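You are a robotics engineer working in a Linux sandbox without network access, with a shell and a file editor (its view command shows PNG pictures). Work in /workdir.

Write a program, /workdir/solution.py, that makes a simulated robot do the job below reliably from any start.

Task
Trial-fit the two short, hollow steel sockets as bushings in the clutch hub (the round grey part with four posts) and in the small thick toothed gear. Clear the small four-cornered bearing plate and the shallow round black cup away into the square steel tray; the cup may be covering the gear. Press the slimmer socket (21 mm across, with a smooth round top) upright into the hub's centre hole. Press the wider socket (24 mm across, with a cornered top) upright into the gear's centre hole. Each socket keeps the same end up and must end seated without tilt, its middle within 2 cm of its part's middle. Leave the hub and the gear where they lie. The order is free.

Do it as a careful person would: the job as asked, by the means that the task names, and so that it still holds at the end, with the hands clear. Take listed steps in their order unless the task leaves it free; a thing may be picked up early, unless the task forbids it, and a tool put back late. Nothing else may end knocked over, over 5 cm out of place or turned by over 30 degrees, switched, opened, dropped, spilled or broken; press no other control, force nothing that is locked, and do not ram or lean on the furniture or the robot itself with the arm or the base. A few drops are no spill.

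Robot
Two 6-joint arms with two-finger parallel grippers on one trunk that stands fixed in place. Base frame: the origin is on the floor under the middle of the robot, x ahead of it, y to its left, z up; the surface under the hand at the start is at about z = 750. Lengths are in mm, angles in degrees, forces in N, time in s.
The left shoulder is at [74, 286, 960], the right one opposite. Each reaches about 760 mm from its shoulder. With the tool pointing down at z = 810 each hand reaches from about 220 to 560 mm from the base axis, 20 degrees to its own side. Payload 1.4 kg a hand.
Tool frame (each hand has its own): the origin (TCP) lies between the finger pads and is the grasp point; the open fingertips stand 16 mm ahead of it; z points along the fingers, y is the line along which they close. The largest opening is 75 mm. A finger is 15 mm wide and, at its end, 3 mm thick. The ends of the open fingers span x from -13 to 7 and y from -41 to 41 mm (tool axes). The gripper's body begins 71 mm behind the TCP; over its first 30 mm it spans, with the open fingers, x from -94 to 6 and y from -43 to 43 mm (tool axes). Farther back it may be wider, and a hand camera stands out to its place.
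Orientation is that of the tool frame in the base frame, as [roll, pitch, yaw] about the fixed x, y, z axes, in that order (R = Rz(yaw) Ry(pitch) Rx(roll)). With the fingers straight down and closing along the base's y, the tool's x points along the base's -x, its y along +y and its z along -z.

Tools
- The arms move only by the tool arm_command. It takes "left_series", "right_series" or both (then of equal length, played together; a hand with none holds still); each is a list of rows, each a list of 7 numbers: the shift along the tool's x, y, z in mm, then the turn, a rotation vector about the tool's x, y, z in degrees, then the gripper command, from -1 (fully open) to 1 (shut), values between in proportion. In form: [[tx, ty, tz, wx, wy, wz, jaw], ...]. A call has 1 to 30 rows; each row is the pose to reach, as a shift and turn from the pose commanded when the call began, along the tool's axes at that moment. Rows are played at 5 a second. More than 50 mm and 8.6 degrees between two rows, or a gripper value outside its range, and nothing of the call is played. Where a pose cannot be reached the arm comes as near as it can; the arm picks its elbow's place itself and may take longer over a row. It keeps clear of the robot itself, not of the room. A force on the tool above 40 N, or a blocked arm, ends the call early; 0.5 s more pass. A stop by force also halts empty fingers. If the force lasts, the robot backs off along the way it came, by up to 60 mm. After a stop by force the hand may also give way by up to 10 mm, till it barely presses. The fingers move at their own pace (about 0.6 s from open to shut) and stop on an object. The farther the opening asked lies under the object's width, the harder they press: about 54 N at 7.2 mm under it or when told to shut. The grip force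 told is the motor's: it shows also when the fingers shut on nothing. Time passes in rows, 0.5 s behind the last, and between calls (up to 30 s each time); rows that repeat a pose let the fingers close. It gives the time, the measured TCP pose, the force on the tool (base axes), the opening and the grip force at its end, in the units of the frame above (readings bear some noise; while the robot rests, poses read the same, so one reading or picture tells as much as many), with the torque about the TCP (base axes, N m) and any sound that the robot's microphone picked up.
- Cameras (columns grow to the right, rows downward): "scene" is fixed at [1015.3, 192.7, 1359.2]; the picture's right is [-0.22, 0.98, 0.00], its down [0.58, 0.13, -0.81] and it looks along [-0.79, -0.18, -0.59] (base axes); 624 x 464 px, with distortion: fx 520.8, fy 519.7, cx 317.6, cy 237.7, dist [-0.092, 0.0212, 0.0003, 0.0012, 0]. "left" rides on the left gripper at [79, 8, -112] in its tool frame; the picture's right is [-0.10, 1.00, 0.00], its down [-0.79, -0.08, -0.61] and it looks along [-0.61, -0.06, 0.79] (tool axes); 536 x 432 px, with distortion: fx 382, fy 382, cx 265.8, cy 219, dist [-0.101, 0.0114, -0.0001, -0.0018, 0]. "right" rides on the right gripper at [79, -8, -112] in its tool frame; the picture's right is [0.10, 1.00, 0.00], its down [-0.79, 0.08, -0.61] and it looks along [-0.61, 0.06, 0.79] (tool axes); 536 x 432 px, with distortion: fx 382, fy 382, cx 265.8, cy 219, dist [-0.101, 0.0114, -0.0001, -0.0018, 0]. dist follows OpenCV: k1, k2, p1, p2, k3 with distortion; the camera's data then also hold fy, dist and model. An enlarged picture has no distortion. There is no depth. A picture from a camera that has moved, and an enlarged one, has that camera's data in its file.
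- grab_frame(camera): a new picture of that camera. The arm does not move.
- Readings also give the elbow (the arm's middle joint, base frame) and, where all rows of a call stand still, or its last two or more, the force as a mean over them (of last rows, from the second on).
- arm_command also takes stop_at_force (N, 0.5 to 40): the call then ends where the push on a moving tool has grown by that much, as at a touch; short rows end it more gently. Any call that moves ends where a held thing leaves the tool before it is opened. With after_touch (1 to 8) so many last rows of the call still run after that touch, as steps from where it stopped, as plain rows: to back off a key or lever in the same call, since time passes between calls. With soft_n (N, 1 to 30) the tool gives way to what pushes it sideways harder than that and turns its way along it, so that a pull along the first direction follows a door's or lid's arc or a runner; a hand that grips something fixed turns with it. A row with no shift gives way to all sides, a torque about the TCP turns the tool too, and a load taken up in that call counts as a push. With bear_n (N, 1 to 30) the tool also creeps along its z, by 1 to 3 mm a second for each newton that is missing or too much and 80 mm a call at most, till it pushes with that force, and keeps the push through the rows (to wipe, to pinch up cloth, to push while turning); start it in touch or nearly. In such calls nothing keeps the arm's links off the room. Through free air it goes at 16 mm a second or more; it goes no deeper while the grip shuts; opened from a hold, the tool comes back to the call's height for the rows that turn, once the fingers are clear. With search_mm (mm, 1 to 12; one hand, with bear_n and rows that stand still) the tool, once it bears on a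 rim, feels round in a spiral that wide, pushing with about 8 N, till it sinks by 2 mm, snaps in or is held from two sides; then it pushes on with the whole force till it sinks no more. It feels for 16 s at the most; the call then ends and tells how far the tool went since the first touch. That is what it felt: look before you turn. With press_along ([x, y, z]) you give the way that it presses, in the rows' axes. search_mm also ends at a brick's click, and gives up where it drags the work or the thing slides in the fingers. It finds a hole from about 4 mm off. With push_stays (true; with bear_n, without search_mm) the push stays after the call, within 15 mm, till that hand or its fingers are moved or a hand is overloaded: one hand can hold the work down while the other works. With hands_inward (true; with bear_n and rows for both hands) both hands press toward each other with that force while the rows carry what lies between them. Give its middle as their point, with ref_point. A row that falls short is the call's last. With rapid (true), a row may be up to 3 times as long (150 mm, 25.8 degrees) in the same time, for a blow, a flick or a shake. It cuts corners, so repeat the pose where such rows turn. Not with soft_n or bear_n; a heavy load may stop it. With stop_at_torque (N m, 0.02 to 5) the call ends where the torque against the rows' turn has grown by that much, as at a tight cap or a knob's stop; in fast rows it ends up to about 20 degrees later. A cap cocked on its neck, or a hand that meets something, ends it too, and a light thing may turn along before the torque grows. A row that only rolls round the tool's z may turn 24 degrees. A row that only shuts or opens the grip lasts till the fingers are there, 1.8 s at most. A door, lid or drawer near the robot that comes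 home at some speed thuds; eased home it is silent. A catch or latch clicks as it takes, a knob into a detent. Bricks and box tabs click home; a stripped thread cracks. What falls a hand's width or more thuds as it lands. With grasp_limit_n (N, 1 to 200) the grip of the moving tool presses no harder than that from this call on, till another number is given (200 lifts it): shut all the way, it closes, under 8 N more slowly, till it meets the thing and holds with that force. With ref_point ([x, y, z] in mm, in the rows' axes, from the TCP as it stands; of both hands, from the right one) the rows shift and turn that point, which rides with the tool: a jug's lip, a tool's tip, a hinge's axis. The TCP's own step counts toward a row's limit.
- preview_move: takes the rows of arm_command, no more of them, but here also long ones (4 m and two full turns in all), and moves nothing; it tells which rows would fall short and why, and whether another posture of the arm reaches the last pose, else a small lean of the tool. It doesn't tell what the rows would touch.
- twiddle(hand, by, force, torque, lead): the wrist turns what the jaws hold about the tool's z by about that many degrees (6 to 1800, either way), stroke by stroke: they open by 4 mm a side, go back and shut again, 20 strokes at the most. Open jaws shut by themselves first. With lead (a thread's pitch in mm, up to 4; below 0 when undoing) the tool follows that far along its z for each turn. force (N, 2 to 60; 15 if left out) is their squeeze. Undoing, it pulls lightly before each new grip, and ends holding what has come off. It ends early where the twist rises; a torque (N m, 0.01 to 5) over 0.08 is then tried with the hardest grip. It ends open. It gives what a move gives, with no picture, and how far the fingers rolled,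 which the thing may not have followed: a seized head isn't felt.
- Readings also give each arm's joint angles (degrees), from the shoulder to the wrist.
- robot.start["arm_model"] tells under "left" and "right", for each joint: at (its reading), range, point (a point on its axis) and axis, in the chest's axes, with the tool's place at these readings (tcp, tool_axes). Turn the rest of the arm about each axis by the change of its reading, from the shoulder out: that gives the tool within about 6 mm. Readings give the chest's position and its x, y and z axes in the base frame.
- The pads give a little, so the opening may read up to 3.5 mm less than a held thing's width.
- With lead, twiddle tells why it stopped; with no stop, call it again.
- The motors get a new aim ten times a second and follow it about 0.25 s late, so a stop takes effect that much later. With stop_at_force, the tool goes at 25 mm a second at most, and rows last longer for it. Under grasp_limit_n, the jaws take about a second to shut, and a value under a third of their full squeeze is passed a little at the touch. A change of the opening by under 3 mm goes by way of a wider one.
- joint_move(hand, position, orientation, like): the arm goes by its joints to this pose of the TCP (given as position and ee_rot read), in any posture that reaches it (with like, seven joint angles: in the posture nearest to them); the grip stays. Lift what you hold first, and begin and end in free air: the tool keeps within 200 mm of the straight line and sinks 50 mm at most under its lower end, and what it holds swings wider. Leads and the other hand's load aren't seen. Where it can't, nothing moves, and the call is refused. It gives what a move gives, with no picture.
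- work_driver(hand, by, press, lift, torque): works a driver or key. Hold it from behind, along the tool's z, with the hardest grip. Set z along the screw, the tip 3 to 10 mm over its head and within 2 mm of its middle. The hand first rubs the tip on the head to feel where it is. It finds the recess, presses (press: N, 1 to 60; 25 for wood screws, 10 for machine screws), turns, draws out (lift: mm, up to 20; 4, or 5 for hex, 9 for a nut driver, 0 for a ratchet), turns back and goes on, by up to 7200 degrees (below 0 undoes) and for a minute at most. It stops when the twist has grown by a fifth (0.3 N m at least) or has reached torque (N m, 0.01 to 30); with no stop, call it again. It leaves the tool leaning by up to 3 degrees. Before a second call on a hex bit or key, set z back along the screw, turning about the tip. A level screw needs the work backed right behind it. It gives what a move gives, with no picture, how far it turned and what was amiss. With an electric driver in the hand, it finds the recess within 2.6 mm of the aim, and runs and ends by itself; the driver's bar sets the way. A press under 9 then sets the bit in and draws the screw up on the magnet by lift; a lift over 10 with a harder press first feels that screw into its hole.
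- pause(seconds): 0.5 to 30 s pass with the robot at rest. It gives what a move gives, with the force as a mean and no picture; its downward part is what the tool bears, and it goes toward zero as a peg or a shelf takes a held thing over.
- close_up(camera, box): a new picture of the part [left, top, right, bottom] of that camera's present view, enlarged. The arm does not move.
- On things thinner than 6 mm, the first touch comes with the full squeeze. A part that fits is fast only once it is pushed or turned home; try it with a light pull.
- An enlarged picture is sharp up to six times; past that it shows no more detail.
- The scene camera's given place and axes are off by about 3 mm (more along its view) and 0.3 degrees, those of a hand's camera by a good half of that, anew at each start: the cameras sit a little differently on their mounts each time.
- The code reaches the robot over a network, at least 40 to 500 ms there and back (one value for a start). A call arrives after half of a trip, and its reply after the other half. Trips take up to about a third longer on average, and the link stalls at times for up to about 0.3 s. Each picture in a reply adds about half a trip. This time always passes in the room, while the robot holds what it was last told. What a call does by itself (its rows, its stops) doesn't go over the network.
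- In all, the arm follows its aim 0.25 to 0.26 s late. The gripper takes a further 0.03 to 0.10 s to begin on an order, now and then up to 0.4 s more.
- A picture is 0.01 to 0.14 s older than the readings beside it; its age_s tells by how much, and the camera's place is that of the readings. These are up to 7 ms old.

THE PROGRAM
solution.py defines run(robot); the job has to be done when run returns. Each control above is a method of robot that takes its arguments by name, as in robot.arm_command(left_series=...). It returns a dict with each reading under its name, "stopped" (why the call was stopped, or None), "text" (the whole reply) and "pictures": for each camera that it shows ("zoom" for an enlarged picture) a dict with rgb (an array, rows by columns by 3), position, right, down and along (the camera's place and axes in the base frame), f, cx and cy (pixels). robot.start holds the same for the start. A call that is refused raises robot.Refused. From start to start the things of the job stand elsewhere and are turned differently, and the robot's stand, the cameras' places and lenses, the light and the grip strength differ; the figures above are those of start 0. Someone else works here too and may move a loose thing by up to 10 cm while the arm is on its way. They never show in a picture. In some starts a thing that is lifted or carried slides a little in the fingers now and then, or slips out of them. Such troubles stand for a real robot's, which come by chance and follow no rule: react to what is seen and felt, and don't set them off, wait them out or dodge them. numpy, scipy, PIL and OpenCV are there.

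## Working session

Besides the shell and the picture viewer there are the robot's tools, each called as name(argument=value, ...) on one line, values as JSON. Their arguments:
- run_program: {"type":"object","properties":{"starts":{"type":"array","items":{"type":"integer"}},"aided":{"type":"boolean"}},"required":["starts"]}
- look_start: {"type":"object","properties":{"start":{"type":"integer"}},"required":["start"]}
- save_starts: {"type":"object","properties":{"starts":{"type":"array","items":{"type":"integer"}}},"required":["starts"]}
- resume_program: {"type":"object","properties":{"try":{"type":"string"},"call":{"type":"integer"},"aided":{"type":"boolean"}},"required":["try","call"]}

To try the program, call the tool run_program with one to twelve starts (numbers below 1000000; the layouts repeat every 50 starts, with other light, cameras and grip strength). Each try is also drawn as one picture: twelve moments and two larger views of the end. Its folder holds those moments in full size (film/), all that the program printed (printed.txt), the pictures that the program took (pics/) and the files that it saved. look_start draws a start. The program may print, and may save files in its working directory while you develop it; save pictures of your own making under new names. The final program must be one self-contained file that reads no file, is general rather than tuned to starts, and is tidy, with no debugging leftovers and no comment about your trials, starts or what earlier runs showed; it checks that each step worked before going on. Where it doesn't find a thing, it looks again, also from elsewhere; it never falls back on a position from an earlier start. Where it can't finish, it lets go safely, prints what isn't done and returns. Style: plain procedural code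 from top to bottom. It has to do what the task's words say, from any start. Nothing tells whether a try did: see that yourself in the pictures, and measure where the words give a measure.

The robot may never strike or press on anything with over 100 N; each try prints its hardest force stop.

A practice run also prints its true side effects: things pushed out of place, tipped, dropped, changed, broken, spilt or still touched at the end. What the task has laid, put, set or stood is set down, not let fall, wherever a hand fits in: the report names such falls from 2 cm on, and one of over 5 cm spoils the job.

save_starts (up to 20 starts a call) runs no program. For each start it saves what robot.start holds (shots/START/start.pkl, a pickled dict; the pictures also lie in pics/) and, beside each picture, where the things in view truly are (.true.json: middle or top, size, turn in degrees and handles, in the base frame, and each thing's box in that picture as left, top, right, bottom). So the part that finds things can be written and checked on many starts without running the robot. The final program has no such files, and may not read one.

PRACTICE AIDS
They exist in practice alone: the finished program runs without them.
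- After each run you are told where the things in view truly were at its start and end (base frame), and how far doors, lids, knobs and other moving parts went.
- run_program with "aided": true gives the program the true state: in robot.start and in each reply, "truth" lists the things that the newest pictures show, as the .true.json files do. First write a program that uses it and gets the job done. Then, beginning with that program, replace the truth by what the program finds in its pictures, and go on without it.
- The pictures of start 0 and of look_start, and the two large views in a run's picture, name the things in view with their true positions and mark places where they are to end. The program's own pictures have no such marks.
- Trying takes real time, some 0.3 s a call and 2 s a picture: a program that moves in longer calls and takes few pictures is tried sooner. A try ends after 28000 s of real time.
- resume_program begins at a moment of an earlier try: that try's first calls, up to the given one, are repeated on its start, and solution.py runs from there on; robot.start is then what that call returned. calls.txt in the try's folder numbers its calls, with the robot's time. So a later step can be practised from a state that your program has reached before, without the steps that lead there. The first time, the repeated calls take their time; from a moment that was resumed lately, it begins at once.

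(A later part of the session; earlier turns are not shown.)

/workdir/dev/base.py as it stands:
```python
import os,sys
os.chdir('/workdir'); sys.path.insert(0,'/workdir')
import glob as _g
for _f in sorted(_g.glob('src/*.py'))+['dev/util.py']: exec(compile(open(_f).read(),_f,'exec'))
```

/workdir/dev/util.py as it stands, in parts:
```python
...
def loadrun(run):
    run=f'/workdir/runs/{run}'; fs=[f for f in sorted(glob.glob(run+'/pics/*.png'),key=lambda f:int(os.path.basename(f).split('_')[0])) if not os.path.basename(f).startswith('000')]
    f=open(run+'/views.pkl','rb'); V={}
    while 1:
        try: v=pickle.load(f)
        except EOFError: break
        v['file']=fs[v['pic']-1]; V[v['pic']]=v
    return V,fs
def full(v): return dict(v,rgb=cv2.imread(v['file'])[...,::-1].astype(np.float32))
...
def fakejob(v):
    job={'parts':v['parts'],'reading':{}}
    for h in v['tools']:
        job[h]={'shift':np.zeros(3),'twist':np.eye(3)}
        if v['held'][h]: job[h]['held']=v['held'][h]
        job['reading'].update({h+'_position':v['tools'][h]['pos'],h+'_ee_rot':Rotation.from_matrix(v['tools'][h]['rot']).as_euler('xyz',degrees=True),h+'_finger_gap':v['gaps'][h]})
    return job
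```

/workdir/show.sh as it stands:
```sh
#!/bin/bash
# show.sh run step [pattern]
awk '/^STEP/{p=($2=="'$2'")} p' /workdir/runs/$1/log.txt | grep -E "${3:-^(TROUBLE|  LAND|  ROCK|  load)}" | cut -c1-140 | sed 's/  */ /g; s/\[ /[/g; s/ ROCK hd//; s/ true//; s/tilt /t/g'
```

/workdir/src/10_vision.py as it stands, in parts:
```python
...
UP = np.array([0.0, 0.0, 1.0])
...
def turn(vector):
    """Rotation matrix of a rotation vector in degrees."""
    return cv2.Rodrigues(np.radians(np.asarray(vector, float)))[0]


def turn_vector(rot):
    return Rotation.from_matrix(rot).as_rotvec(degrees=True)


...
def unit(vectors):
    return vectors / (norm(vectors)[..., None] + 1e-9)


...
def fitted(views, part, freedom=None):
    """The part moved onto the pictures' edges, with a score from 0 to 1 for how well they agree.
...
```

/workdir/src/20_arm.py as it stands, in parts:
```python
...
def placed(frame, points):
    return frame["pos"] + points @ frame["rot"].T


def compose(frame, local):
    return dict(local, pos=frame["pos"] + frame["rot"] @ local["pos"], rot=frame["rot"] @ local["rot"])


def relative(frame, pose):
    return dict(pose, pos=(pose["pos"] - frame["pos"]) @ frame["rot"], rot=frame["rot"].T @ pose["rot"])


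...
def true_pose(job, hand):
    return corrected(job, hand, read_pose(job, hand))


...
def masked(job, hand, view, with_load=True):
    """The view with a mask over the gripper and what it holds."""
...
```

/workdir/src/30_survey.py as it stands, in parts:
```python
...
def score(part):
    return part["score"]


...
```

run_program(starts=[6,7,9,11,15,16,17,18,19,20,22,24], aided=true)

```text
start 6: the program ran to its end; ended at 337 s after 270 calls; force stops 0; side effects: none; picture: runs/028_start6/film.png
truly, at the start (base frame, mm): clutch lifter plate middle [643.0, 78.0, 756.0], turned -17.0 degrees; steel soaking tray middle [414.0, 156.0, 770.0], turned 141.0 degrees; socket middle [393.0, -42.0, 764.0], turned 119.0 degrees; clutch hub middle [499.0, -41.0, 766.0], turned -1.0 degrees; oil spinner cup middle [460.0, -160.0, 772.0], turned -90.0 degrees; socket middle [402.0, -246.0, 764.0], turned 137.0 degrees; primary drive gear middle [460.0, -160.0, 757.0], turned -90.0 degrees; wire brush middle [365.0, -520.0, 770.0], turned 88.0 degrees; used clutch spring middle [688.0, -157.0, 762.0], turned -123.0 degrees
truly, at the end (base frame, mm): clutch lifter plate middle [463.0, 163.0, 760.0], turned -15.0 degrees; steel soaking tray middle [414.0, 156.0, 770.0], turned 141.0 degrees; socket middle [501.0, -41.0, 768.0], turned 94.0 degrees; clutch hub middle [501.0, -41.0, 766.0], turned 4.0 degrees; oil spinner cup middle [393.0, 130.0, 761.0], turned -58.0 degrees; socket middle [462.0, -161.0, 765.0], turned 122.0 degrees; primary drive gear middle [463.0, -161.0, 757.0], turned -92.0 degrees; wire brush middle [365.0, -520.0, 770.0], turned 88.0 degrees; blue plastic scraper middle [474.0, -494.0, 761.0], turned 85.0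 degrees; oily grey rag middle [390.0, -800.0, 758.0], its own corners [[451.0, -723.0, 751.0], [485.0, -812.0, 751.0], [361.0, -906.0, 751.0], [301.0, -789.0, 749.0]], 72% lying open
All done.
real 675 s, cpu 48, calls 270, pics 171

start 7: the program ran to its end; ended at 502 s after 292 calls; force stops 0; side effects: none; picture: runs/028_start7/film.png
truly, at the start (base frame, mm): clutch lifter plate middle [637.0, 196.0, 756.0], turned -93.0 degrees; steel soaking tray middle [499.0, 249.0, 770.0], turned -90.0 degrees; socket middle [349.0, 199.0, 764.0], turned -142.0 degrees; clutch hub middle [560.0, 80.0, 766.0], turned -90.0 degrees; oil spinner cup middle [460.0, -60.0, 772.0], turned -90.0 degrees; socket middle [538.0, -130.0, 764.0], turned -48.0 degrees; primary drive gear middle [460.0, -60.0, 757.0], turned -90.0 degrees; wire brush middle [365.0, -420.0, 770.0], turned 88.0 degrees; low round stool middle [666.0, 403.0, 833.0], turned -90.0 degrees; small nut middle [704.0, 243.0, 752.0], turned -80.0 degrees
truly, at the end (base frame, mm): clutch lifter plate middle [540.0, 215.0, 760.0], turned -83.0 degrees; steel soaking tray middle [500.0, 249.0, 770.0], turned -90.0 degrees; socket middle [561.0, 80.0, 768.0], turned -134.0 degrees; clutch hub middle [561.0, 80.0, 766.0], turned -89.0 degrees; oil spinner cup middle [462.0, 249.0, 761.0], turned -56.0 degrees; socket middle [461.0, -59.0, 765.0], turned -24.0 degrees; primary drive gear middle [461.0, -59.0, 757.0], turned -91.0 degrees; wire brush middle [365.0, -420.0, 770.0], turned 88.0 degrees; oily grey rag middle [390.0, -700.0, 758.0], its own corners [[451.0, -623.0, 751.0], [485.0, -712.0, 751.0], [361.0, -806.0, 751.0], [301.0, -689.0, 749.0]], 72% lying open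; blue plastic scraper middle [474.0, -394.0, 761.0], turned 85.0 degrees
All done.
real 883 s, cpu 51, calls 292, pics 182

start 9: the program ran to its end; ended at 377 s after 292 calls; force stops 0; side effects: none; picture: runs/028_start9/film.png
truly, at the start (base frame, mm): clutch lifter plate middle [650.0, 69.0, 756.0], turned -90.0 degrees; steel soaking tray middle [499.0, 249.0, 770.0], turned -90.0 degrees; socket middle [351.0, 206.0, 764.0], turned 47.0 degrees; clutch hub middle [510.0, 58.0, 766.0], turned -83.0 degrees; oil spinner cup middle [460.0, -60.0, 772.0], turned -90.0 degrees; socket middle [455.0, -136.0, 764.0], turned -180.0 degrees; primary drive gear middle [460.0, -60.0, 757.0], turned -90.0 degrees; wire brush middle [365.0, -420.0, 770.0], turned 88.0 degrees
truly, at the end (base frame, mm): clutch lifter plate middle [533.0, 217.0, 760.0], turned -80.0 degrees; steel soaking tray middle [500.0, 249.0, 770.0], turned -90.0 degrees; socket middle [511.0, 58.0, 768.0], turned 54.0 degrees; clutch hub middle [511.0, 58.0, 766.0], turned -81.0 degrees; oil spinner cup middle [462.0, 252.0, 761.0], turned -55.0 degrees; socket middle [461.0, -60.0, 765.0], turned -171.0 degrees; primary drive gear middle [461.0, -60.0, 757.0], turned -90.0 degrees; oily grey rag middle [390.0, -700.0, 758.0], its own corners [[451.0, -623.0, 751.0], [485.0, -712.0, 751.0], [361.0, -806.0, 751.0], [301.0, -689.0, 749.0]], 72% lying open; wire brush middle [365.0, -420.0, 770.0], turned 88.0 degrees
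All done.
real 728 s, cpu 49, calls 292, pics 179

start 11: the program ran to its end; ended at 482 s after 331 calls; force stops 0; side effects: none; picture: runs/028_start11/film.png
truly, at the start (base frame, mm): clutch lifter plate middle [650.0, 69.0, 756.0], turned -90.0 degrees; steel soaking tray middle [421.0, 309.0, 770.0], turned -147.0 degrees; socket middle [400.0, -66.0, 764.0], turned -111.0 degrees; clutch hub middle [433.0, 96.0, 766.0], turned -169.0 degrees; oil spinner cup middle [460.0, -60.0, 772.0], turned -90.0 degrees; socket middle [536.0, -199.0, 764.0], turned -123.0 degrees; primary drive gear middle [460.0, -60.0, 757.0], turned -90.0 degrees; wire brush middle [365.0, -420.0, 770.0], turned 88.0 degrees
truly, at the end (base frame, mm): clutch lifter plate middle [410.0, 260.0, 760.0], turned -46.0 degrees; steel soaking tray middle [421.0, 309.0, 770.0], turned -147.0 degrees; socket middle [434.0, 96.0, 768.0], turned -77.0 degrees; clutch hub middle [434.0, 96.0, 766.0], turned -167.0 degrees; oil spinner cup middle [452.0, 329.0, 761.0], turned -29.0 degrees; socket middle [462.0, -60.0, 765.0], turned -105.0 degrees; primary drive gear middle [463.0, -60.0, 757.0], turned -87.0 degrees; wire brush middle [365.0, -420.0, 770.0], turned 88.0 degrees; oily grey rag middle [390.0, -700.0, 758.0], its own corners [[451.0, -623.0, 751.0], [485.0, -712.0, 751.0], [361.0, -806.0, 751.0], [301.0, -689.0, 749.0]], 72% lying open; blue plastic scraper middle [474.0, -394.0, 761.0], turned 85.0 degrees
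All done.
real 897 s, cpu 56, calls 331, pics 198

start 15: the program ran to its end; ended at 489 s after 315 calls; force stops 0; side effects: none; picture: runs/028_start15/film.png
truly, at the start (base frame, mm): clutch lifter plate middle [600.0, -31.0, 756.0], turned -90.0 degrees; steel soaking tray middle [366.0, 197.0, 770.0], turned 26.0 degrees; socket middle [309.0, 56.0, 764.0], turned -66.0 degrees; clutch hub middle [510.0, -20.0, 766.0], turned -90.0 degrees; oil spinner cup middle [410.0, -160.0, 772.0], turned -90.0 degrees; socket middle [382.0, -345.0, 764.0], turned -145.0 degrees; primary drive gear middle [410.0, -160.0, 757.0], turned -90.0 degrees; wire brush middle [315.0, -520.0, 770.0], turned 88.0 degrees; used clutch spring middle [638.0, -157.0, 762.0], turned -123.0 degrees; used clutch spring middle [648.0, -141.0, 762.0], turned -123.0 degrees; used clutch spring middle [658.0, -125.0, 762.0], turned -123.0 degrees; blue plastic scraper middle [424.0, -494.0, 761.0], turned 85.0 degrees; low round stool middle [616.0, 303.0, 833.0], turned -90.0 degrees
truly, at the end (base frame, mm): clutch lifter plate middle [413.0, 178.0, 760.0], turned -64.0 degrees; steel soaking tray middle [366.0, 197.0, 770.0], turned 26.0 degrees; socket middle [510.0, -20.0, 768.0], turned -89.0 degrees; clutch hub middle [510.0, -20.0, 766.0], turned -89.0 degrees; oil spinner cup middle [334.0, 179.0, 761.0], turned -67.0 degrees; socket middle [411.0, -160.0, 765.0], turned -109.0 degrees; primary drive gear middle [411.0, -160.0, 757.0], turned -92.0 degrees; wire brush middle [315.0, -520.0, 770.0], turned 88.0 degrees; blue plastic scraper middle [424.0, -494.0, 761.0], turned 85.0 degrees; oily grey rag middle [340.0, -800.0, 758.0], its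 own corners [[401.0, -723.0, 751.0], [435.0, -812.0, 751.0], [311.0, -906.0, 751.0], [251.0, -789.0, 749.0]], 72% lying open
Starting over: the plate is not where it was
All done.
real 863 s, cpu 57, calls 315, pics 200

start 16: the program ran to its end; ended at 462 s after 333 calls; force stops 0; side effects: none; picture: runs/028_start16/film.png
truly, at the start (base frame, mm): clutch lifter plate middle [600.0, 19.0, 756.0], turned -90.0 degrees; steel soaking tray middle [374.0, 274.0, 770.0], turned 166.0 degrees; socket middle [333.0, 6.0, 764.0], turned 117.0 degrees; clutch hub middle [408.0, 94.0, 766.0], turned -1.0 degrees; oil spinner cup middle [410.0, -110.0, 772.0], turned -90.0 degrees; socket middle [341.0, -218.0, 764.0], turned -101.0 degrees; primary drive gear middle [410.0, -110.0, 757.0], turned -90.0 degrees; wire brush middle [315.0, -470.0, 770.0], turned 88.0 degrees; used clutch spring middle [638.0, -107.0, 762.0], turned -123.0 degrees; blue plastic scraper middle [424.0, -444.0, 761.0], turned 85.0 degrees; low round stool middle [616.0, 353.0, 833.0], turned -90.0 degrees; used clutch spring middle [648.0, -91.0, 762.0], turned -123.0 degrees; small nut middle [654.0, 193.0, 752.0], turned -80.0 degrees; used clutch spring middle [658.0, -75.0, 762.0], turned -123.0 degrees; used clutch spring middle [690.0, -77.0, 770.0], turned -90.0 degrees
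truly, at the end (base frame, mm): clutch lifter plate middle [332.0, 248.0, 760.0], turned -41.0 degrees; steel soaking tray middle [374.0, 274.0, 770.0], turned 166.0 degrees; socket middle [408.0, 94.0, 768.0], turned 134.0 degrees; clutch hub middle [408.0, 94.0, 766.0], turned -1.0 degrees; oil spinner cup middle [408.0, 266.0, 761.0], turned -46.0 degrees; socket middle [411.0, -109.0, 765.0], turned -107.0 degrees; primary drive gear middle [411.0, -110.0, 757.0], turned -91.0 degrees; wire brush middle [315.0, -470.0, 770.0], turned 88.0 degrees; oily grey rag middle [340.0, -750.0, 758.0], its own corners [[401.0, -673.0, 751.0], [435.0, -762.0, 751.0], [311.0, -856.0, 751.0], [251.0, -739.0, 749.0]], 72% lying open; blue plastic scraper middle [424.0, -444.0, 761.0], turned 85.0 degrees
All done.
real 910 s, cpu 59, calls 333, pics 204

start 17: the program ran to its end; ended at 352 s after 303 calls; force stops 0; side effects: none; picture: runs/028_start17/film.png
truly, at the start (base frame, mm): clutch lifter plate middle [600.0, 19.0, 756.0], turned -90.0 degrees; steel soaking tray middle [379.0, 316.0, 770.0], turned 16.0 degrees; socket middle [336.0, 59.0, 764.0], turned 116.0 degrees; clutch hub middle [510.0, 30.0, 766.0], turned -90.0 degrees; oil spinner cup middle [410.0, -110.0, 772.0], turned -90.0 degrees; socket middle [397.0, -167.0, 764.0], turned -60.0 degrees; primary drive gear middle [410.0, -110.0, 757.0], turned -90.0 degrees; low round stool middle [616.0, 353.0, 833.0], turned -90.0 degrees; small nut middle [654.0, 193.0, 752.0], turned -80.0 degrees; wire brush middle [315.0, -470.0, 770.0], turned 88.0 degrees; used clutch spring middle [638.0, -107.0, 762.0], turned -123.0 degrees; used clutch spring middle [648.0, -91.0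, 762.0], turned -123.0 degrees; used clutch spring middle [658.0, -75.0, 762.0], turned -123.0 degrees
truly, at the end (base frame, mm): clutch lifter plate middle [351.0, 270.0, 760.0], turned -54.0 degrees; steel soaking tray middle [379.0, 316.0, 770.0], turned 16.0 degrees; socket middle [509.0, 30.0, 768.0], turned 135.0 degrees; clutch hub middle [509.0, 30.0, 766.0], turned -90.0 degrees; oil spinner cup middle [411.0, 325.0, 761.0], turned -37.0 degrees; socket middle [412.0, -111.0, 765.0], turned -47.0 degrees; primary drive gear middle [412.0, -110.0, 757.0], turned -89.0 degrees; wire brush middle [315.0, -470.0, 770.0], turned 88.0 degrees; oily grey rag middle [340.0, -750.0, 758.0], its own corners [[401.0, -673.0, 751.0], [435.0, -762.0, 751.0], [311.0, -856.0, 751.0], [251.0, -739.0, 749.0]], 72% lying open; blue plastic scraper middle [424.0, -444.0, 761.0], turned 85.0 degrees
Starting over: the wide is not where it was
All done.
real 713 s, cpu 51, calls 303, pics 197

start 18: the program ran to its end; ended at 790 s after 617 calls; force stops 0; side effects: socket tipped; socket tipped; picture: runs/028_start18/film.png
truly, at the start (base frame, mm): clutch lifter plate middle [650.0, 69.0, 756.0], turned -90.0 degrees; steel soaking tray middle [384.0, 276.0, 770.0], turned 15.0 degrees; socket middle [428.0, 29.0, 764.0], turned 17.0 degrees; clutch hub middle [535.0, 94.0, 766.0], turned -85.0 degrees; oil spinner cup middle [460.0, -60.0, 772.0], turned -90.0 degrees; socket middle [448.0, -252.0, 764.0], turned 127.0 degrees; primary drive gear middle [460.0, -60.0, 757.0], turned -90.0 degrees; wire brush middle [365.0, -420.0, 770.0], turned 88.0 degrees
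truly, at the end (base frame, mm): clutch lifter plate middle [352.0, 233.0, 760.0], turned -64.0 degrees; steel soaking tray middle [384.0, 276.0, 770.0], turned 15.0 degrees; socket middle [528.0, 92.0, 777.0], turned 30.0 degrees; clutch hub middle [524.0, 94.0, 766.0], turned -81.0 degrees; oil spinner cup middle [416.0, 285.0, 761.0], turned -50.0 degrees; socket middle [462.0, -63.0, 773.0], turned 129.0 degrees; primary drive gear middle [456.0, -63.0, 757.0], turned -85.0 degrees; wire brush middle [365.0, -420.0, 770.0], turned 88.0 degrees; oily grey rag middle [390.0, -700.0, 758.0], its own corners [[451.0, -623.0, 751.0], [485.0, -712.0, 751.0], [361.0, -806.0, 751.0], [301.0, -689.0, 749.0]], 72% lying open
Starting over: the left arm was stopped: stopped in row 10 (left hand): the held thing left the tool; the commanded pose is now the measured one
Starting over: the wide socket did not go in
Not done: wide, slim
real 1331 s, cpu 97, calls 617, pics 399

start 19: the program ran to its end; ended at 454 s after 314 calls; force stops 0; side effects: none; picture: runs/028_start19/film.png
truly, at the start (base frame, mm): clutch lifter plate middle [595.0, 192.0, 756.0], turned -12.0 degrees; steel soaking tray middle [432.0, 348.0, 770.0], turned 102.0 degrees; socket middle [358.0, 28.0, 764.0], turned -18.0 degrees; clutch hub middle [560.0, 80.0, 766.0], turned -90.0 degrees; oil spinner cup middle [460.0, -60.0, 772.0], turned -90.0 degrees; socket middle [473.0, -146.0, 764.0], turned -134.0 degrees; primary drive gear middle [460.0, -60.0, 757.0], turned -90.0 degrees; wire brush middle [365.0, -420.0, 770.0], turned 88.0 degrees
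truly, at the end (base frame, mm): clutch lifter plate middle [472.0, 320.0, 760.0], turned 2.0 degrees; steel soaking tray middle [432.0, 348.0, 770.0], turned 102.0 degrees; socket middle [561.0, 79.0, 768.0], turned -45.0 degrees; clutch hub middle [561.0, 79.0, 766.0], turned -90.0 degrees; oil spinner cup middle [393.0, 340.0, 761.0], turned -41.0 degrees; socket middle [462.0, -60.0, 765.0], turned -170.0 degrees; primary drive gear middle [461.0, -60.0, 757.0], turned -93.0 degrees; wire brush middle [365.0, -420.0, 770.0], turned 88.0 degrees; oily grey rag middle [390.0, -700.0, 758.0], its own corners [[451.0, -623.0, 751.0], [485.0, -712.0, 751.0], [361.0, -806.0, 751.0], [301.0, -689.0, 749.0]], 72% lying open; blue plastic scraper middle [474.0, -394.0, 761.0], turned 85.0 degrees
All done.
real 879 s, cpu 56, calls 314, pics 193

start 20: the program ran to its end; ended at 441 s after 394 calls; force stops 0; side effects: socket tipped; picture: runs/028_start20/film.png
truly, at the start (base frame, mm): clutch lifter plate middle [650.0, -31.0, 756.0], turned -90.0 degrees; steel soaking tray middle [431.0, 262.0, 770.0], turned 80.0 degrees; socket middle [399.0, -161.0, 764.0], turned 39.0 degrees; clutch hub middle [469.0, 3.0, 766.0], turned 21.0 degrees; oil spinner cup middle [460.0, -160.0, 772.0], turned -90.0 degrees; socket middle [543.0, -240.0, 764.0], turned 45.0 degrees; primary drive gear middle [460.0, -160.0, 757.0], turned -90.0 degrees; wire brush middle [365.0, -520.0, 770.0], turned 88.0 degrees; low round stool middle [666.0, 303.0, 833.0], turned -90.0 degrees
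truly, at the end (base frame, mm): clutch lifter plate middle [398.0, 303.0, 760.0], turned -37.0 degrees; steel soaking tray middle [431.0, 262.0, 770.0], turned 80.0 degrees; socket middle [387.0, -132.0, 759.0], turned -163.0 degrees; clutch hub middle [469.0, 3.0, 766.0], turned 21.0 degrees; oil spinner cup middle [465.0, 257.0, 761.0], turned -61.0 degrees; socket middle [461.0, -160.0, 765.0], turned 59.0 degrees; primary drive gear middle [461.0, -161.0, 757.0], turned -88.0 degrees; wire brush middle [365.0, -520.0, 770.0], turned 88.0 degrees; blue plastic scraper middle [474.0, -494.0, 761.0], turned 85.0 degrees; oily grey rag middle [390.0, -800.0, 758.0], its own corners [[451.0, -723.0, 751.0], [485.0, -812.0, 751.0], [361.0, -906.0, 751.0], [301.0, -789.0, 749.0]], 72% lying open
Starting over: the right arm was stopped: stopped in row 9 (right hand): the held thing left the tool; the commanded pose is now the measured one
Starting over: the right arm was stopped: stopped in row 10 (right hand): the held thing left the tool; the commanded pose is now the measured one
Not done: slim
real 841 s, cpu 64, calls 394, pics 263

start 22: the program ran to its end; ended at 514 s after 434 calls; force stops 0; side effects: none; picture: runs/028_start22/film.png
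truly, at the start (base frame, mm): clutch lifter plate middle [600.0, 69.0, 756.0], turned -90.0 degrees; steel soaking tray middle [449.0, 249.0, 770.0], turned -90.0 degrees; socket middle [274.0, 165.0, 764.0], turned 9.0 degrees; clutch hub middle [429.0, 58.0, 766.0], turned -94.0 degrees; oil spinner cup middle [410.0, -60.0, 772.0], turned -90.0 degrees; socket middle [286.0, -255.0, 764.0], turned -12.0 degrees; primary drive gear middle [410.0, -60.0, 757.0], turned -90.0 degrees; wire brush middle [315.0, -420.0, 770.0], turned 88.0 degrees; blue plastic scraper middle [424.0, -394.0, 761.0], turned 85.0 degrees; used clutch spring middle [638.0, -57.0, 762.0], turned -123.0 degrees; used clutch spring middle [648.0, -41.0, 762.0], turned -123.0 degrees; small nut middle [654.0, 243.0, 752.0], turned -80.0 degrees; used clutch spring middle [658.0, -25.0, 762.0], turned -123.0 degrees; low round stool middle [616.0, 403.0, 833.0], turned -90.0 degrees
truly, at the end (base frame, mm): clutch lifter plate middle [486.0, 211.0, 760.0], turned -81.0 degrees; steel soaking tray middle [450.0, 249.0, 770.0], turned -90.0 degrees; socket middle [430.0, 59.0, 768.0], turned 43.0 degrees; clutch hub middle [430.0, 59.0, 766.0], turned -92.0 degrees; oil spinner cup middle [413.0, 249.0, 761.0], turned -52.0 degrees; socket middle [415.0, -59.0, 773.0], turned 13.0 degrees; primary drive gear middle [411.0, -60.0, 757.0], turned -89.0 degrees; oily grey rag middle [340.0, -700.0, 758.0], its own corners [[401.0, -623.0, 751.0], [435.0, -712.0, 751.0], [311.0, -806.0, 751.0], [251.0, -689.0, 749.0]], 72% lying open; wire brush middle [315.0, -420.0, 770.0], turned 88.0 degrees; blue plastic scraper middle [424.0, -394.0, 761.0], turned 85.0 degrees; long cover bolt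 middle [335.0, -890.0, 758.0], turned 166.0 degrees; long cover bolt middle [321.0, -890.0, 758.0], turned -7.0 degrees
Not done: wide
real 964 s, cpu 60, calls 434, pics 301

start 24: the program ran to its end; ended at 616 s after 444 calls; force stops 0; side effects: none; picture: runs/028_start24/film.png
truly, at the start (base frame, mm): clutch lifter plate middle [600.0, -31.0, 756.0], turned -90.0 degrees; steel soaking tray middle [356.0, 229.0, 770.0], turned 153.0 degrees; socket middle [335.0, -11.0, 764.0], turned -36.0 degrees; clutch hub middle [510.0, -20.0, 766.0], turned -90.0 degrees; oil spinner cup middle [410.0, -160.0, 772.0], turned -90.0 degrees; socket middle [386.0, -305.0, 764.0], turned 118.0 degrees; primary drive gear middle [410.0, -160.0, 757.0], turned -90.0 degrees; wire brush middle [315.0, -520.0, 770.0], turned 88.0 degrees; used clutch spring middle [638.0, -157.0, 762.0], turned -123.0 degrees; used clutch spring middle [648.0, -141.0, 762.0], turned -123.0 degrees; used clutch spring middle [658.0, -125.0, 762.0], turned -123.0 degrees
truly, at the end (base frame, mm): clutch lifter plate middle [404.0, 244.0, 760.0], turned -49.0 degrees; steel soaking tray middle [356.0, 229.0, 770.0], turned 153.0 degrees; socket middle [510.0, -20.0, 768.0], turned -44.0 degrees; clutch hub middle [510.0, -20.0, 766.0], turned -89.0 degrees; oil spinner cup middle [340.0, 196.0, 761.0], turned -50.0 degrees; socket middle [416.0, -157.0, 773.0], turned 153.0 degrees; primary drive gear middle [412.0, -160.0, 757.0], turned -87.0 degrees; wire brush middle [315.0, -520.0, 770.0], turned 88.0 degrees; blue plastic scraper middle [424.0, -494.0, 761.0], turned 85.0 degrees; oily grey rag middle [340.0, -800.0, 758.0], its own corners [[401.0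, -723.0, 751.0], [435.0, -812.0, 751.0], [311.0, -906.0, 751.0], [251.0, -789.0, 749.0]], 72% lying open
Not done: wide
real 1056 s, cpu 62, calls 444, pics 302
```

```bash
cd /workdir && sed -i 's/TROUBLE|  LAND|  ROCK|  load/STEP|TROUBLE|  LAND|  LIFT|  ROCK|  load/; s/s\/ true\/\/;/s\/ true\/\/; s\/array\/\/g;/' show.sh; for b in 028_start22 028_start24; do echo == $b; ./show.sh $b wide | cut -c1-110 | head -24; done
```

```text
== 028_start22
STEP wide
 load [0.1 0. -3.2] [0. 0. -0.3] 0.87
 LAND 2 [-2.3 0.1 -0.5]
 14 t6 [4.5 0.1 -4. ] ph 0 Fz 10.8 [3 1 19] H-90 yaw 13 t14
 14 t3 [6.2 0.1 -5.2] ph 0 Fz 11.6 [3 1 18] H-90 yaw 13 t17
 14 t0 [9.8 0. -8.4] ph 0 Fz 16.1 [4 1 17] H-89 yaw 13 t25
 14 t0 [10.3 0.1 -9.9] ph 0 Fz 17.0 [5 1 16] H-88 yaw 12 t29
 14 t0 [10.8 0.1 -10.7] ph 0 Fz 17.5 [4 1 16] H-89 yaw 13 t31
 14 t0 [11. 0.1 -11.2] ph 0 Fz 19.1 [4 1 15] H-89 yaw 12 t33
 14 t0 [11.1 0. -11.3] ph 0 Fz 19.0 [4 1 15] H-89 yaw 12 t33
 LIFT True [(([-0.3, -0.1, 0.8]), 0.67), (([5.9, 2.9, -3.1]), 0.44)]
== 028_start24
STEP wide
 load [0. -0.2 2.5] [0. 0. -0.1] 0.76
 LAND 6 [-0.1 -0.2 0.4]
 1 t6 [0.2 -0.5 0.7] ph 0 Fz 14.4 [2 -1 22] H-90 yaw -15 t6
 6 t6 [0.3 -1. 0.7] ph 0 Fz 14.6 [2 -1 22] H-90 yaw -10 t6
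 11 t6 [0.3 -1.2 0.7] ph 0 Fz 14.0 [2 -1 22] H-90 yaw -5 t6
 16 t6 [0.3 -1.4 0.6] ph 0 Fz 13.8 [2 -1 22] H-90 yaw 0 t6
 21 t6 [0.1 -1.4 0.6] ph 0 Fz 13.9 [2 -1 22] H-90 yaw 5 t6
 26 t6 [-0.5 -1.3 0.6] ph 0 Fz 12.4 [2 -1 22] H-90 yaw 10 t6
 31 t6 [-1.2 -1.2 0.6] ph 0 Fz 14.3 [1 -1 22] H-90 yaw 15 t6
 36 t6 [-0.8 -0.2 -0.7] ph 0 Fz 11.7 [1 0 21] H-90 yaw 20 t6
 36 t3 [3.1 0.4 -2.3] ph 0 Fz 11.6 [2 2 20] H-90 yaw 20 t10
 41 t6 [4.4 0.5 -4.8] ph 0 Fz 13.9 [3 2 18] H-90 yaw -21 t19
 41 t3 [6.3 0.3 -6. ] ph 0 Fz 12.3 [3 3 18] H-90 yaw -21 t21
 41 t0 [9.5 0.1 -9.2] ph 0 Fz 15.4 [4 3 17] H-89 yaw 21 t27
 41 t0 [10.1 0.1 -10.1] ph 0 Fz 16.0 [3 3 16] H-87 yaw 19 t29
 41 t0 [10.3 0.1 -10.6] ph 0 Fz 18.0 [4 3 16] H-87 yaw 19 t31
 41 t0 [10.6 0.1 -10.9] ph 0 Fz 18.0 [3 3 16] H-87 yaw 19 t32
 41 t0 [10.9 0.2 -11.1] ph 0 Fz 17.3 [4 4 16] H-87 yaw 18 t33
 LIFT True [(([0.4, 0.2, -0.4]), 0.66), (([6.1, 5.1, 0.2]), 0.37)]
```

```bash
cd /workdir && ./show.sh 028_start18 wide | cut -c1-100 | head -30; echo; ./show.sh 028_start18 slim | cut -c1-100 | head -30
```

```text
STEP wide
 load [0. 0.1 -1.5] [0. 0. -0.2] 0.84
 LAND 2 [-2.7 -1.6 0. ]
 11 t6 [0.9 -2.1 -0.1] ph 0 Fz 15.6 [2 -2 22] H-90 yaw -4 t5
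 16 t6 [0.8 -2.3 -0.1] ph 0 Fz 15.2 [3 -2 22] H-90 yaw 1 t5
 21 t6 [0.1 -2.4 -0.1] ph 0 Fz 14.7 [2 -2 22] H-90 yaw 6 t6
 26 t6 [-0.6 -2.5 -0.1] ph 0 Fz 14.6 [2 -2 22] H-90 yaw 11 t6
 31 t6 [-1.3 -2.4 -0.1] ph 0 Fz 14.0 [1 -2 22] H-90 yaw 16 t6
 36 t6 [-1.9 -2.2 -0. ] ph 0 Fz 13.3 [1 -2 22] H-90 yaw 21 t6
 41 t6 [-2.7 -2. -0. ] ph 0 Fz 14.2 [1 -3 22] H-90 yaw -19 t6
 46 t6 [-1.8 -0.9 -1.2] ph 0 Fz 13.9 [1 -1 21] H-90 yaw -14 t7
 46 t3 [0.4 -0.1 -1.5] ph 0 Fz 13.3 [1 0 21] H-90 yaw -14 t5
 51 t6 [4.2 0.2 -4.7] ph 0 Fz 15.1 [2 2 19] H-90 yaw -11 t16
 51 t3 [5.4 0.1 -5.2] ph 0 Fz 13.5 [2 2 19] H-90 yaw -11 t16
 51 t0 [8.1 0.1 -6.9] ph 0 Fz 16.8 [2 3 18] H-89 yaw -12 t20
 LIFT True [(([-4.9, -3.8, 1.3]), 0.73), (([2.7, -0.1, 12. ]), 0.2)]
 load [-0. -0. -0.] [0. 0. -0.4] 0.66
 LAND 2 [-1.7 0.3 -1.5]
 51 t6 [6.5 -0.5 -7. ] ph 0 Fz 12.9 [3 2 18] H-86 yaw -15 t26
 LIFT True [(([-0.1, -0.2, 0.7]), 0.97), (([0.2, 0. , 0.4]), 0.71)]
 load [-0. -0. 0.] [0. 0. -0.5] 0.68
 LAND 2 [-2.4 0.5 -1.2]
 11 t6 [-1.1 0. -3.5] ph 0 Fz 12.6 [-4 -1 22] H-86 yaw -11 t27
 11 t3 [-0.1 0.2 -3.3] ph 0 Fz 14.0 [-4 -1 22] H-86 yaw -10 t24
 16 t6 [7.5 -0.2 -7.3] ph 0 Fz 12.7 [4 1 18] H-86 yaw -6 t26
 LIFT True [(([-0.5, -0.2, 0.9]), 0.96), (([0.3, 0.2, 0. ]), 0.72)]
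 load [-0. -0. 0.1] [0. 0. -0.5] 0.64
 LAND 4 [-1. -0. 0.1]
 51 t6 [7.6 0.1 -7.2] ph 0 Fz 11.7 [2 4 18] H-86 yaw -16 t26
 LIFT True [(([-0.1, -0.2, 0.6]), 0.97), (([8.3, 10.1, -4. ]), 0.51)]

STEP slim
 load [-0. -0.2 -0.1] [0. 0. -0.6] 0.88
 LAND 2 [-2.8 -0.3 -0.8]
 -43 t6 [5.8 0.1 -5.1] ph -5 Fz 15.8 [3 -2 14] H-84 yaw 12 t20
 -38 t3 [9.7 0.1 -8.4] ph -0 Fz 16.8 [4 -3 12] H-84 yaw 19 t31
 -38 t0 [12.6 0.2 -12.4] ph -1 Fz 18.5 [4 -3 11] H-83 yaw 20 t41
 -38 t0 [12.6 0.3 -13.4] ph -3 Fz 18.5 [4 -3 11] H-81 yaw 20 t44
 -38 t0 [12.7 0.4 -13.9] ph -3 Fz 18.2 [4 -2 10] H-80 yaw 20 t45
 LIFT True [(([-0.3, 0.4, 0.4]), 0.81), (([4.9, -2.7, 9.6]), 0.21)]
```

```bash
cd /workdir && for r in runs/028_* runs/026_*; do b=$(basename $r); echo $b grip $(grep -E "gap (19|20|16|17)\." $r/log.txt | tail -1 | sed 's/.*gap//') wide: $(./show.sh $b wide "^  (ROCK)" | awk '{printf "%s/%s ", $2, $NF}' | sed 's/t//g' | cut -c1-80) slim: $(./show.sh $b slim "^  (ROCK)" | awk '{printf "%s/%s ", $2, $NF}' | sed 's/t//g'| cut -c1-80); done
```

```text
028_start11 grip 17.0 51.0 wide: 6/4 6/4 3/1 0/0 0/0 slim: 6/6 6/6 6/7 6/6 6/6 6/6 3/3 6/9 3/7 6/10 3/7 0/4 0/3 0/1 0/0 0/0
028_start15 grip 17.0 57.0 wide: 6/6 6/7 6/7 3/3 0/0 0/0 slim: 6/6 6/6 6/6 6/6 6/7 3/3 0/0 0/0 0/0
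028_start16 grip 16.8 57.7 wide: 6/6 6/6 3/3 0/0 0/0 slim: 6/5 6/6 6/7 6/6 6/7 6/7 6/7 6/7 6/7 6/7 6/8 6/7 6/7 6/8 6/7 6/8 6/11 3/8 0/5 0/5
028_start17 grip 16.7 56.1 wide: 6/6 6/6 3/3 0/0 0/0 slim: 6/5 6/6 3/3 0/0 0/0
028_start18 grip 17.1 56.8 wide: 6/5 6/5 6/6 6/6 6/6 6/6 6/6 6/7 3/5 6/16 3/16 0/20 6/26 6/27 3/24 6/26 6/26 6/18 slim: 6/20 3/31 0/41 0/44 0/45
028_start19 grip 17.1 54.4 wide: 6/6 3/3 0/0 0/0 slim: 6/5 6/6 6/7 6/6 6/6 6/6 6/6 6/6 6/7 6/7 6/7 6/7 6/7 6/7 6/7 6/7 6/7 6/11 3/8 0/5
028_start20 grip 16.9 49.9 wide: 6/9 3/7 0/4 0/0 0/0 slim:
028_start22 grip 16.8 50.2 wide: 6/14 3/17 0/25 0/29 0/31 0/33 0/33 slim: 6/6 6/6 6/6 6/6 6/6 6/6 6/6 6/7 3/4 0/0 0/0
028_start24 grip 16.8 55.3 wide: 6/6 6/6 6/6 6/6 6/6 6/6 6/6 6/6 3/10 6/19 3/21 0/27 0/29 0/31 0/32 0/33 slim: 6/6 6/7 3/4 0/0 0/0
028_start6 grip 16.9 51.7 wide: 6/6 3/3 0/0 0/0 slim: 6/7 6/7 6/7 6/8 3/5 6/7 3/4 0/1 0/0 0/0
028_start7 grip 17.0 49.6 wide: 6/6 6/6 6/6 6/6 6/7 3/4 6/7 3/4 0/0 0/0 slim: 6/6 6/6 6/6 6/6 6/6 6/6 6/6 3/3 0/0 0/0 0/0
028_start9 grip 16.8 52.3 wide: 6/6 3/3 0/0 0/0 slim: 6/5 6/6 6/5 6/6 6/6 6/6 6/5 6/6 6/6 3/3 0/0 0/0
026_start0 grip 19.8 54.0 wide: 6/4 6/4 6/4 3/1 0/1 0/0 0/0 slim: 6/6 6/7 6/7 6/7 6/8 3/6 0/13 0/16 0/18 0/19 0/20 0/20 0/21
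026_start1 grip 20.0 56.3 wide: 6/6 6/7 3/4 0/0 0/0 0/0 6/6 6/9 3/10 0/6 0/6 0/3 0/2 0/1 0/1 slim: 6/6 6/7 6/7 6/7 6/7 6/7 6/7 6/7 6/7 6/6 3/2 0/0 0/0 0/0 0/0 0/0 0/0 0/0 0/0 0/0
026_start12 grip 20.0 50.7 wide: 6/5 6/6 6/6 6/6 6/6 6/6 6/6 6/6 3/3 0/0 0/0 0/0 slim: 6/6 6/6 6/6 6/6 6/7 6/8 3/5 0/0 0/0 0/0 0/0 0/0 0/0 0/0 0/0 0/0 0/0 0/0
026_start14 grip 20.1 53.1 wide: 6/6 6/6 3/3 0/0 0/0 0/0 slim: 6/6 6/6 6/6 6/6 6/6 6/7 6/6 6/6 6/6 6/9 3/10 0/14 0/18 0/19 0/21 0/21 0/21 0/22
026_start23 grip 19.9 55.6 EXTRA {'stops so far': 1} wide: 6/6 6/6 6/7 3/4 0/0 0/0 0/0 slim: 6/6 6/6 6/6 6/6 6/6 6/6 6/6 6/5 6/6 6/6 6/6 3/3
026_start4 grip 19.7 59.2 EXTRA {'stops so far': 1} wide: 6/6 6/6 6/6 3/3 0/0 0/0 0/0 slim: 6/6 6/6 6/8 6/7 3/4 0/1 0/0 0/0 0/0 0/0 0/0 0/0 0/0 0/0 0/0 0/0 0/0
026_start5 grip 19.8 51.1 wide: 6/6 6/7 6/12 3/9 0/4 0/0 0/0 0/0 0/0 slim: 6/5 6/6 6/6 6/6 6/6 6/6 6/6 6/6 6/6 6/6 6/6 6/6 6/6 6/6 3/3 0/0 0/0 0/0 0/0 0/0
026_start8 grip 19.9 56.9 EXTRA {'stops so far': 1} wide: 6/6 6/6 6/6 3/3 0/0 0/0 0/0 slim: 6/7 6/6 6/6 6/6 3/3
```

```bash
cd /workdir && awk '/^STEP/{p=($2=="slim")} p' runs/028_start20/log.txt | grep -B14 -A3 TROUBLE | grep -v "look pic" | cut -c1-130; grep -B9 -A2 "TROUBLE the left" runs/028_start18/log.txt | grep -v "look pic"| cut -c1-130
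```

```text
  plan slim (np.float64(0.09600518283810333), ('right', np.float64(36.0), 21))
    #295 t356 r 10 [393.3, -161.9, 817.2] F [0.1, -0.3, 1.7] gap 39.4 0.1   
    zoom pic 182 right
  sighted slim [ 396.9 -165.7  750. ] [ 0.4 -0.3  0. ] 0.79 yaw 38.7
    #298 t358 r 8 [395.5, -160.4, 786.4] F [0.3, 0.5, 3.1] gap 39.4 0.1   
    zoom pic 184 right
  sighted slim [ 396.9 -165.8  750. ] [-0.1 -0.   0. ] 0.81 yaw 38.9
    #301 t360 r 3 [395.5, -160.6, 786.4] F [0.1, 0.4, 1.3] gap 16.9 49.9   
      TRUE slim [399.0, -160.0, 764.0] 39.0 1 [750.0, 778.0]
    #303 t364 r 10 [393.7, -161.5, 827.8] F [-0.2, 0.3, 0.4] gap 0.0 38.5  EXTRA {'stopped': 'stopped in row 10 (right hand): the 
      TRUE slim [387.0, -132.0, 759.0] -163.0 90 [745.0, 772.0]
TROUBLE the right arm was stopped: stopped in row 10 (right hand): the held thing left the tool; the commanded pose is now the mea
    #304 t370 r 30 [131.5, -571.6, 1015.3] F [-0.6, 1.5, -1.1] gap 74.9 0.1   
  search tray [429.7 256.1 750. ] 0.99
  search hub [466.7  -2.1 750. ] 0.92
    #97 t126 l 11 [641.7, 69.8, 812.4] F [2.9, -0.9, -2.9] gap 29.6 56.6   
      TRUE plate [645.0, 70.0, 791.0] -91.0 1 [784.0, 798.0]
    #98 t128 l 6 [646.9, 65.7, 828.9] F [2.8, -1.1, -3.0] gap 29.3 56.0   
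      TRUE plate [651.0, 68.0, 808.0] -91.0 0 [802.0, 814.0]
    #99 t130 l 5 [645.5, 68.8, 825.1] F [4.9, -1.7, -2.4] gap 29.3 56.3   
      TRUE plate [649.0, 69.0, 804.0] -91.0 0 [798.0, 810.0]
    #101 t133 l 11 [582.8, 103.1, 829.6] F [-4.4, 2.0, 0.7] gap 0.0 44.2  EXTRA {'stopped': 'stopped in row 10 (left hand): the he
      TRUE plate [615.0, 94.0, 759.0] -85.0 5 [749.0, 769.0]
TROUBLE the left arm was stopped: stopped in row 10 (left hand): the held thing left the tool; the commanded pose is now the measu
    #102 t135 l 6 [584.5, 102.5, 841.4] F [0.2, 0.0, -3.0] gap 0.0 44.2   
    #103 t142 l 30 [253.8, 499.9, 1011.9] F [-0.3, -0.5, -1.0] gap 75.1 0.0   
```

```bash
cd /workdir && cat > dev/b2.py <<'E'
exec(open('/workdir/dev/base.py').read())
for run in sorted(os.path.basename(r) for r in glob.glob('runs/028_*')+glob.glob('runs/026_start[01]*')):
    V,fs=loadrun(run)
    for k,v in V.items():
        if 'sight_load' not in v['tag']: continue
        h=v['tag'].split()[1]; job=fakejob(v); held=job[h]['held']; name=held['kind']
        a=held['rot'][:,2]; y=unit(np.array([0,1,0])-a*a[1]); held=dict(held,rot=np.c_[np.cross(y,a),y,a])
        socket=compose(true_pose(job,h),held)
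        zoom=relative(socket,masked(job,h,full(v),False)); t=time.time()
        A=max((fitted([zoom],dict(held,pos=z*UP,rot=np.eye(3)),[0.05,0.05,3,0,0,3]) for z in range(-8,5)),key=score)
        G=[dict(held,pos=20*UP+turn([0,p,0])@((z-20)*UP),rot=turn([0,p,0])) for p in range(-12,31,6) for z in range(-8,5,2)]
        fr=[2,0.05,3,0,8,3]
        B=max((fitted([zoom],g,fr) for g in G),key=score); B=fitted([zoom],B,fr)
        tl=lambda F:np.degrees(np.arccos(compose(socket,F)['rot'][2,2]))
        zz=lambda F:placed(compose(socket,F),14*UP)[2]-v['truth'][name]['centre'][2]
        print(run[:3],run[9:],name,'true',v['truth'][name]['tilt'],'| %.2f t%.0f dz%.1f'%(score(A),tl(A),zz(A)),'| %.2f t%.0f dz%.1f x%.1f p%.0f'%(score(B),tl(B),zz(B),B['pos'][0],turn_vector(B['rot'])[1]))
print(time.time()-t)
E
python dev/b2.py
```

```text
026 0 slim true 1 | 0.85 t0 dz1.3 | 0.87 t1 dz-0.1 x1.3 p1
026 0 slim true 21 | 0.53 t0 dz-8.3 | 0.80 t20 dz1.1 x-9.0 p20
026 0 wide true 2 | 0.83 t1 dz0.8 | 0.83 t2 dz1.0 x0.3 p-2
026 0 wide true 0 | 0.71 t0 dz-0.6 | 0.86 t13 dz-2.9 x8.2 p-13
026 1 slim true 0 | 0.86 t1 dz0.1 | 0.85 t1 dz-0.2 x-0.1 p1
026 1 slim true 0 | 0.67 t0 dz-1.4 | 0.66 t0 dz-0.9 x-0.9 p-0
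026 1 wide true 1 | 0.87 t1 dz0.1 | 0.84 t1 dz1.1 x-0.7 p-1
026 1 wide true 0 | 0.68 t0 dz-0.5 | 0.83 t14 dz1.0 x4.9 p-14
026 1 wide true 0 | 0.84 t0 dz0.2 | 0.85 t0 dz0.3 x-0.1 p-0
026 1 wide true 1 | 0.68 t0 dz2.2 | 0.83 t19 dz1.4 x5.8 p-18
026 12 slim true 1 | 0.82 t1 dz0.7 | 0.85 t1 dz-1.0 x1.3 p1
026 12 slim true 0 | 0.61 t0 dz-5.1 | 0.70 t8 dz-7.0 x6.4 p-8
026 12 wide true 1 | 0.88 t0 dz1.4 | 0.90 t1 dz0.8 x0.7 p-1
026 12 wide true 0 | 0.66 t0 dz4.1 | 0.81 t10 dz0.3 x4.0 p-9
026 14 slim true 0 | 0.87 t0 dz0.2 | 0.73 t3 dz-0.4 x0.2 p3
026 14 slim true 22 | 0.40 t0 dz-5.9 | 0.81 t28 dz2.6 x-14.9 p28
026 14 wide true 1 | 0.86 t0 dz-0.3 | 0.85 t0 dz0.6 x-0.6 p-1
026 14 wide true 0 | 0.68 t0 dz2.2 | 0.75 t11 dz2.7 x2.9 p-11
028 11 wide true 2 | 0.77 t1 dz1.4 | 0.83 t2 dz-0.6 x1.7 p-2
028 11 slim true 0 | 0.86 t0 dz-1.3 | 0.86 t1 dz-1.7 x0.1 p1
028 11 slim true 6 | 0.83 t6 dz-1.8 | 0.82 t4 dz-0.6 x2.4 p-9
028 15 wide true 0 | 0.82 t0 dz-0.4 | 0.83 t0 dz-0.8 x0.4 p-0
028 15 slim true 1 | 0.81 t0 dz0.5 | 0.85 t0 dz-0.2 x1.0 p0
028 16 wide true 1 | 0.83 t0 dz-0.4 | 0.84 t1 dz-0.4 x0.2 p-0
028 16 slim true 1 | 0.85 t0 dz0.6 | 0.88 t1 dz-1.0 x1.7 p-0
028 16 slim true 7 | 0.89 t6 dz-0.0 | 0.80 t12 dz-3.5 x1.2 p6
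028 17 wide true 1 | 0.85 t1 dz0.4 | 0.86 t0 dz0.0 x0.6 p-1
028 17 slim true 0 | 0.85 t0 dz0.3 | 0.87 t1 dz-1.3 x2.5 p1
028 18 wide true 1 | 0.84 t0 dz0.1 | 0.85 t2 dz0.7 x-0.1 p-2
028 18 wide true 20 | 0.66 t0 dz-3.2 | 0.84 t20 dz-0.3 x-8.9 p21
028 18 wide true 26 | 0.68 t5 dz-3.4 | 0.84 t26 dz0.3 x-9.2 p21
028 18 wide true 27 | 0.64 t5 dz-3.8 | 0.83 t27 dz-0.2 x-9.3 p21
028 18 wide true 1 | 0.79 t1 dz0.7 | 0.82 t2 dz0.9 x0.2 p-2
028 18 slim true 0 | 0.87 t0 dz0.1 | 0.83 t5 dz-1.5 x0.7 p5
028 19 wide true 2 | 0.83 t2 dz-0.2 | 0.83 t2 dz-0.7 x0.5 p-0
028 19 slim true 1 | 0.85 t1 dz-0.0 | 0.84 t1 dz-0.3 x0.4 p0
028 19 slim true 7 | 0.90 t6 dz-0.4 | 0.90 t7 dz-1.2 x0.9 p1
028 20 wide true 0 | 0.83 t0 dz-0.3 | 0.84 t1 dz-0.3 x0.2 p-0
028 22 wide true 1 | 0.87 t0 dz0.9 | 0.84 t4 dz2.0 x1.0 p-4
028 22 slim true 1 | 0.85 t1 dz0.3 | 0.79 t4 dz-3.4 x1.9 p4
028 24 wide true 1 | 0.76 t0 dz0.5 | 0.80 t0 dz-0.9 x1.3 p-0
028 24 slim true 1 | 0.83 t1 dz-0.0 | 0.88 t1 dz-1.7 x2.3 p0
028 6 wide true 0 | 0.78 t1 dz0.1 | 0.80 t1 dz-1.3 x1.4 p-0
028 6 slim true 0 | 0.83 t1 dz-0.5 | 0.87 t1 dz-2.1 x2.1 p1
028 7 wide true 0 | 0.83 t0 dz0.1 | 0.86 t0 dz-0.8 x0.9 p-0
028 7 slim true 1 | 0.82 t0 dz-0.0 | 0.87 t1 dz-1.5 x2.5 p1
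028 9 wide true 1 | 0.82 t0 dz-0.0 | 0.82 t1 dz0.2 x-0.1 p-0
028 9 slim true 1 | 0.88 t0 dz0.6 | 0.89 t1 dz-0.1 x0.9 p0
0.993194580078125
```

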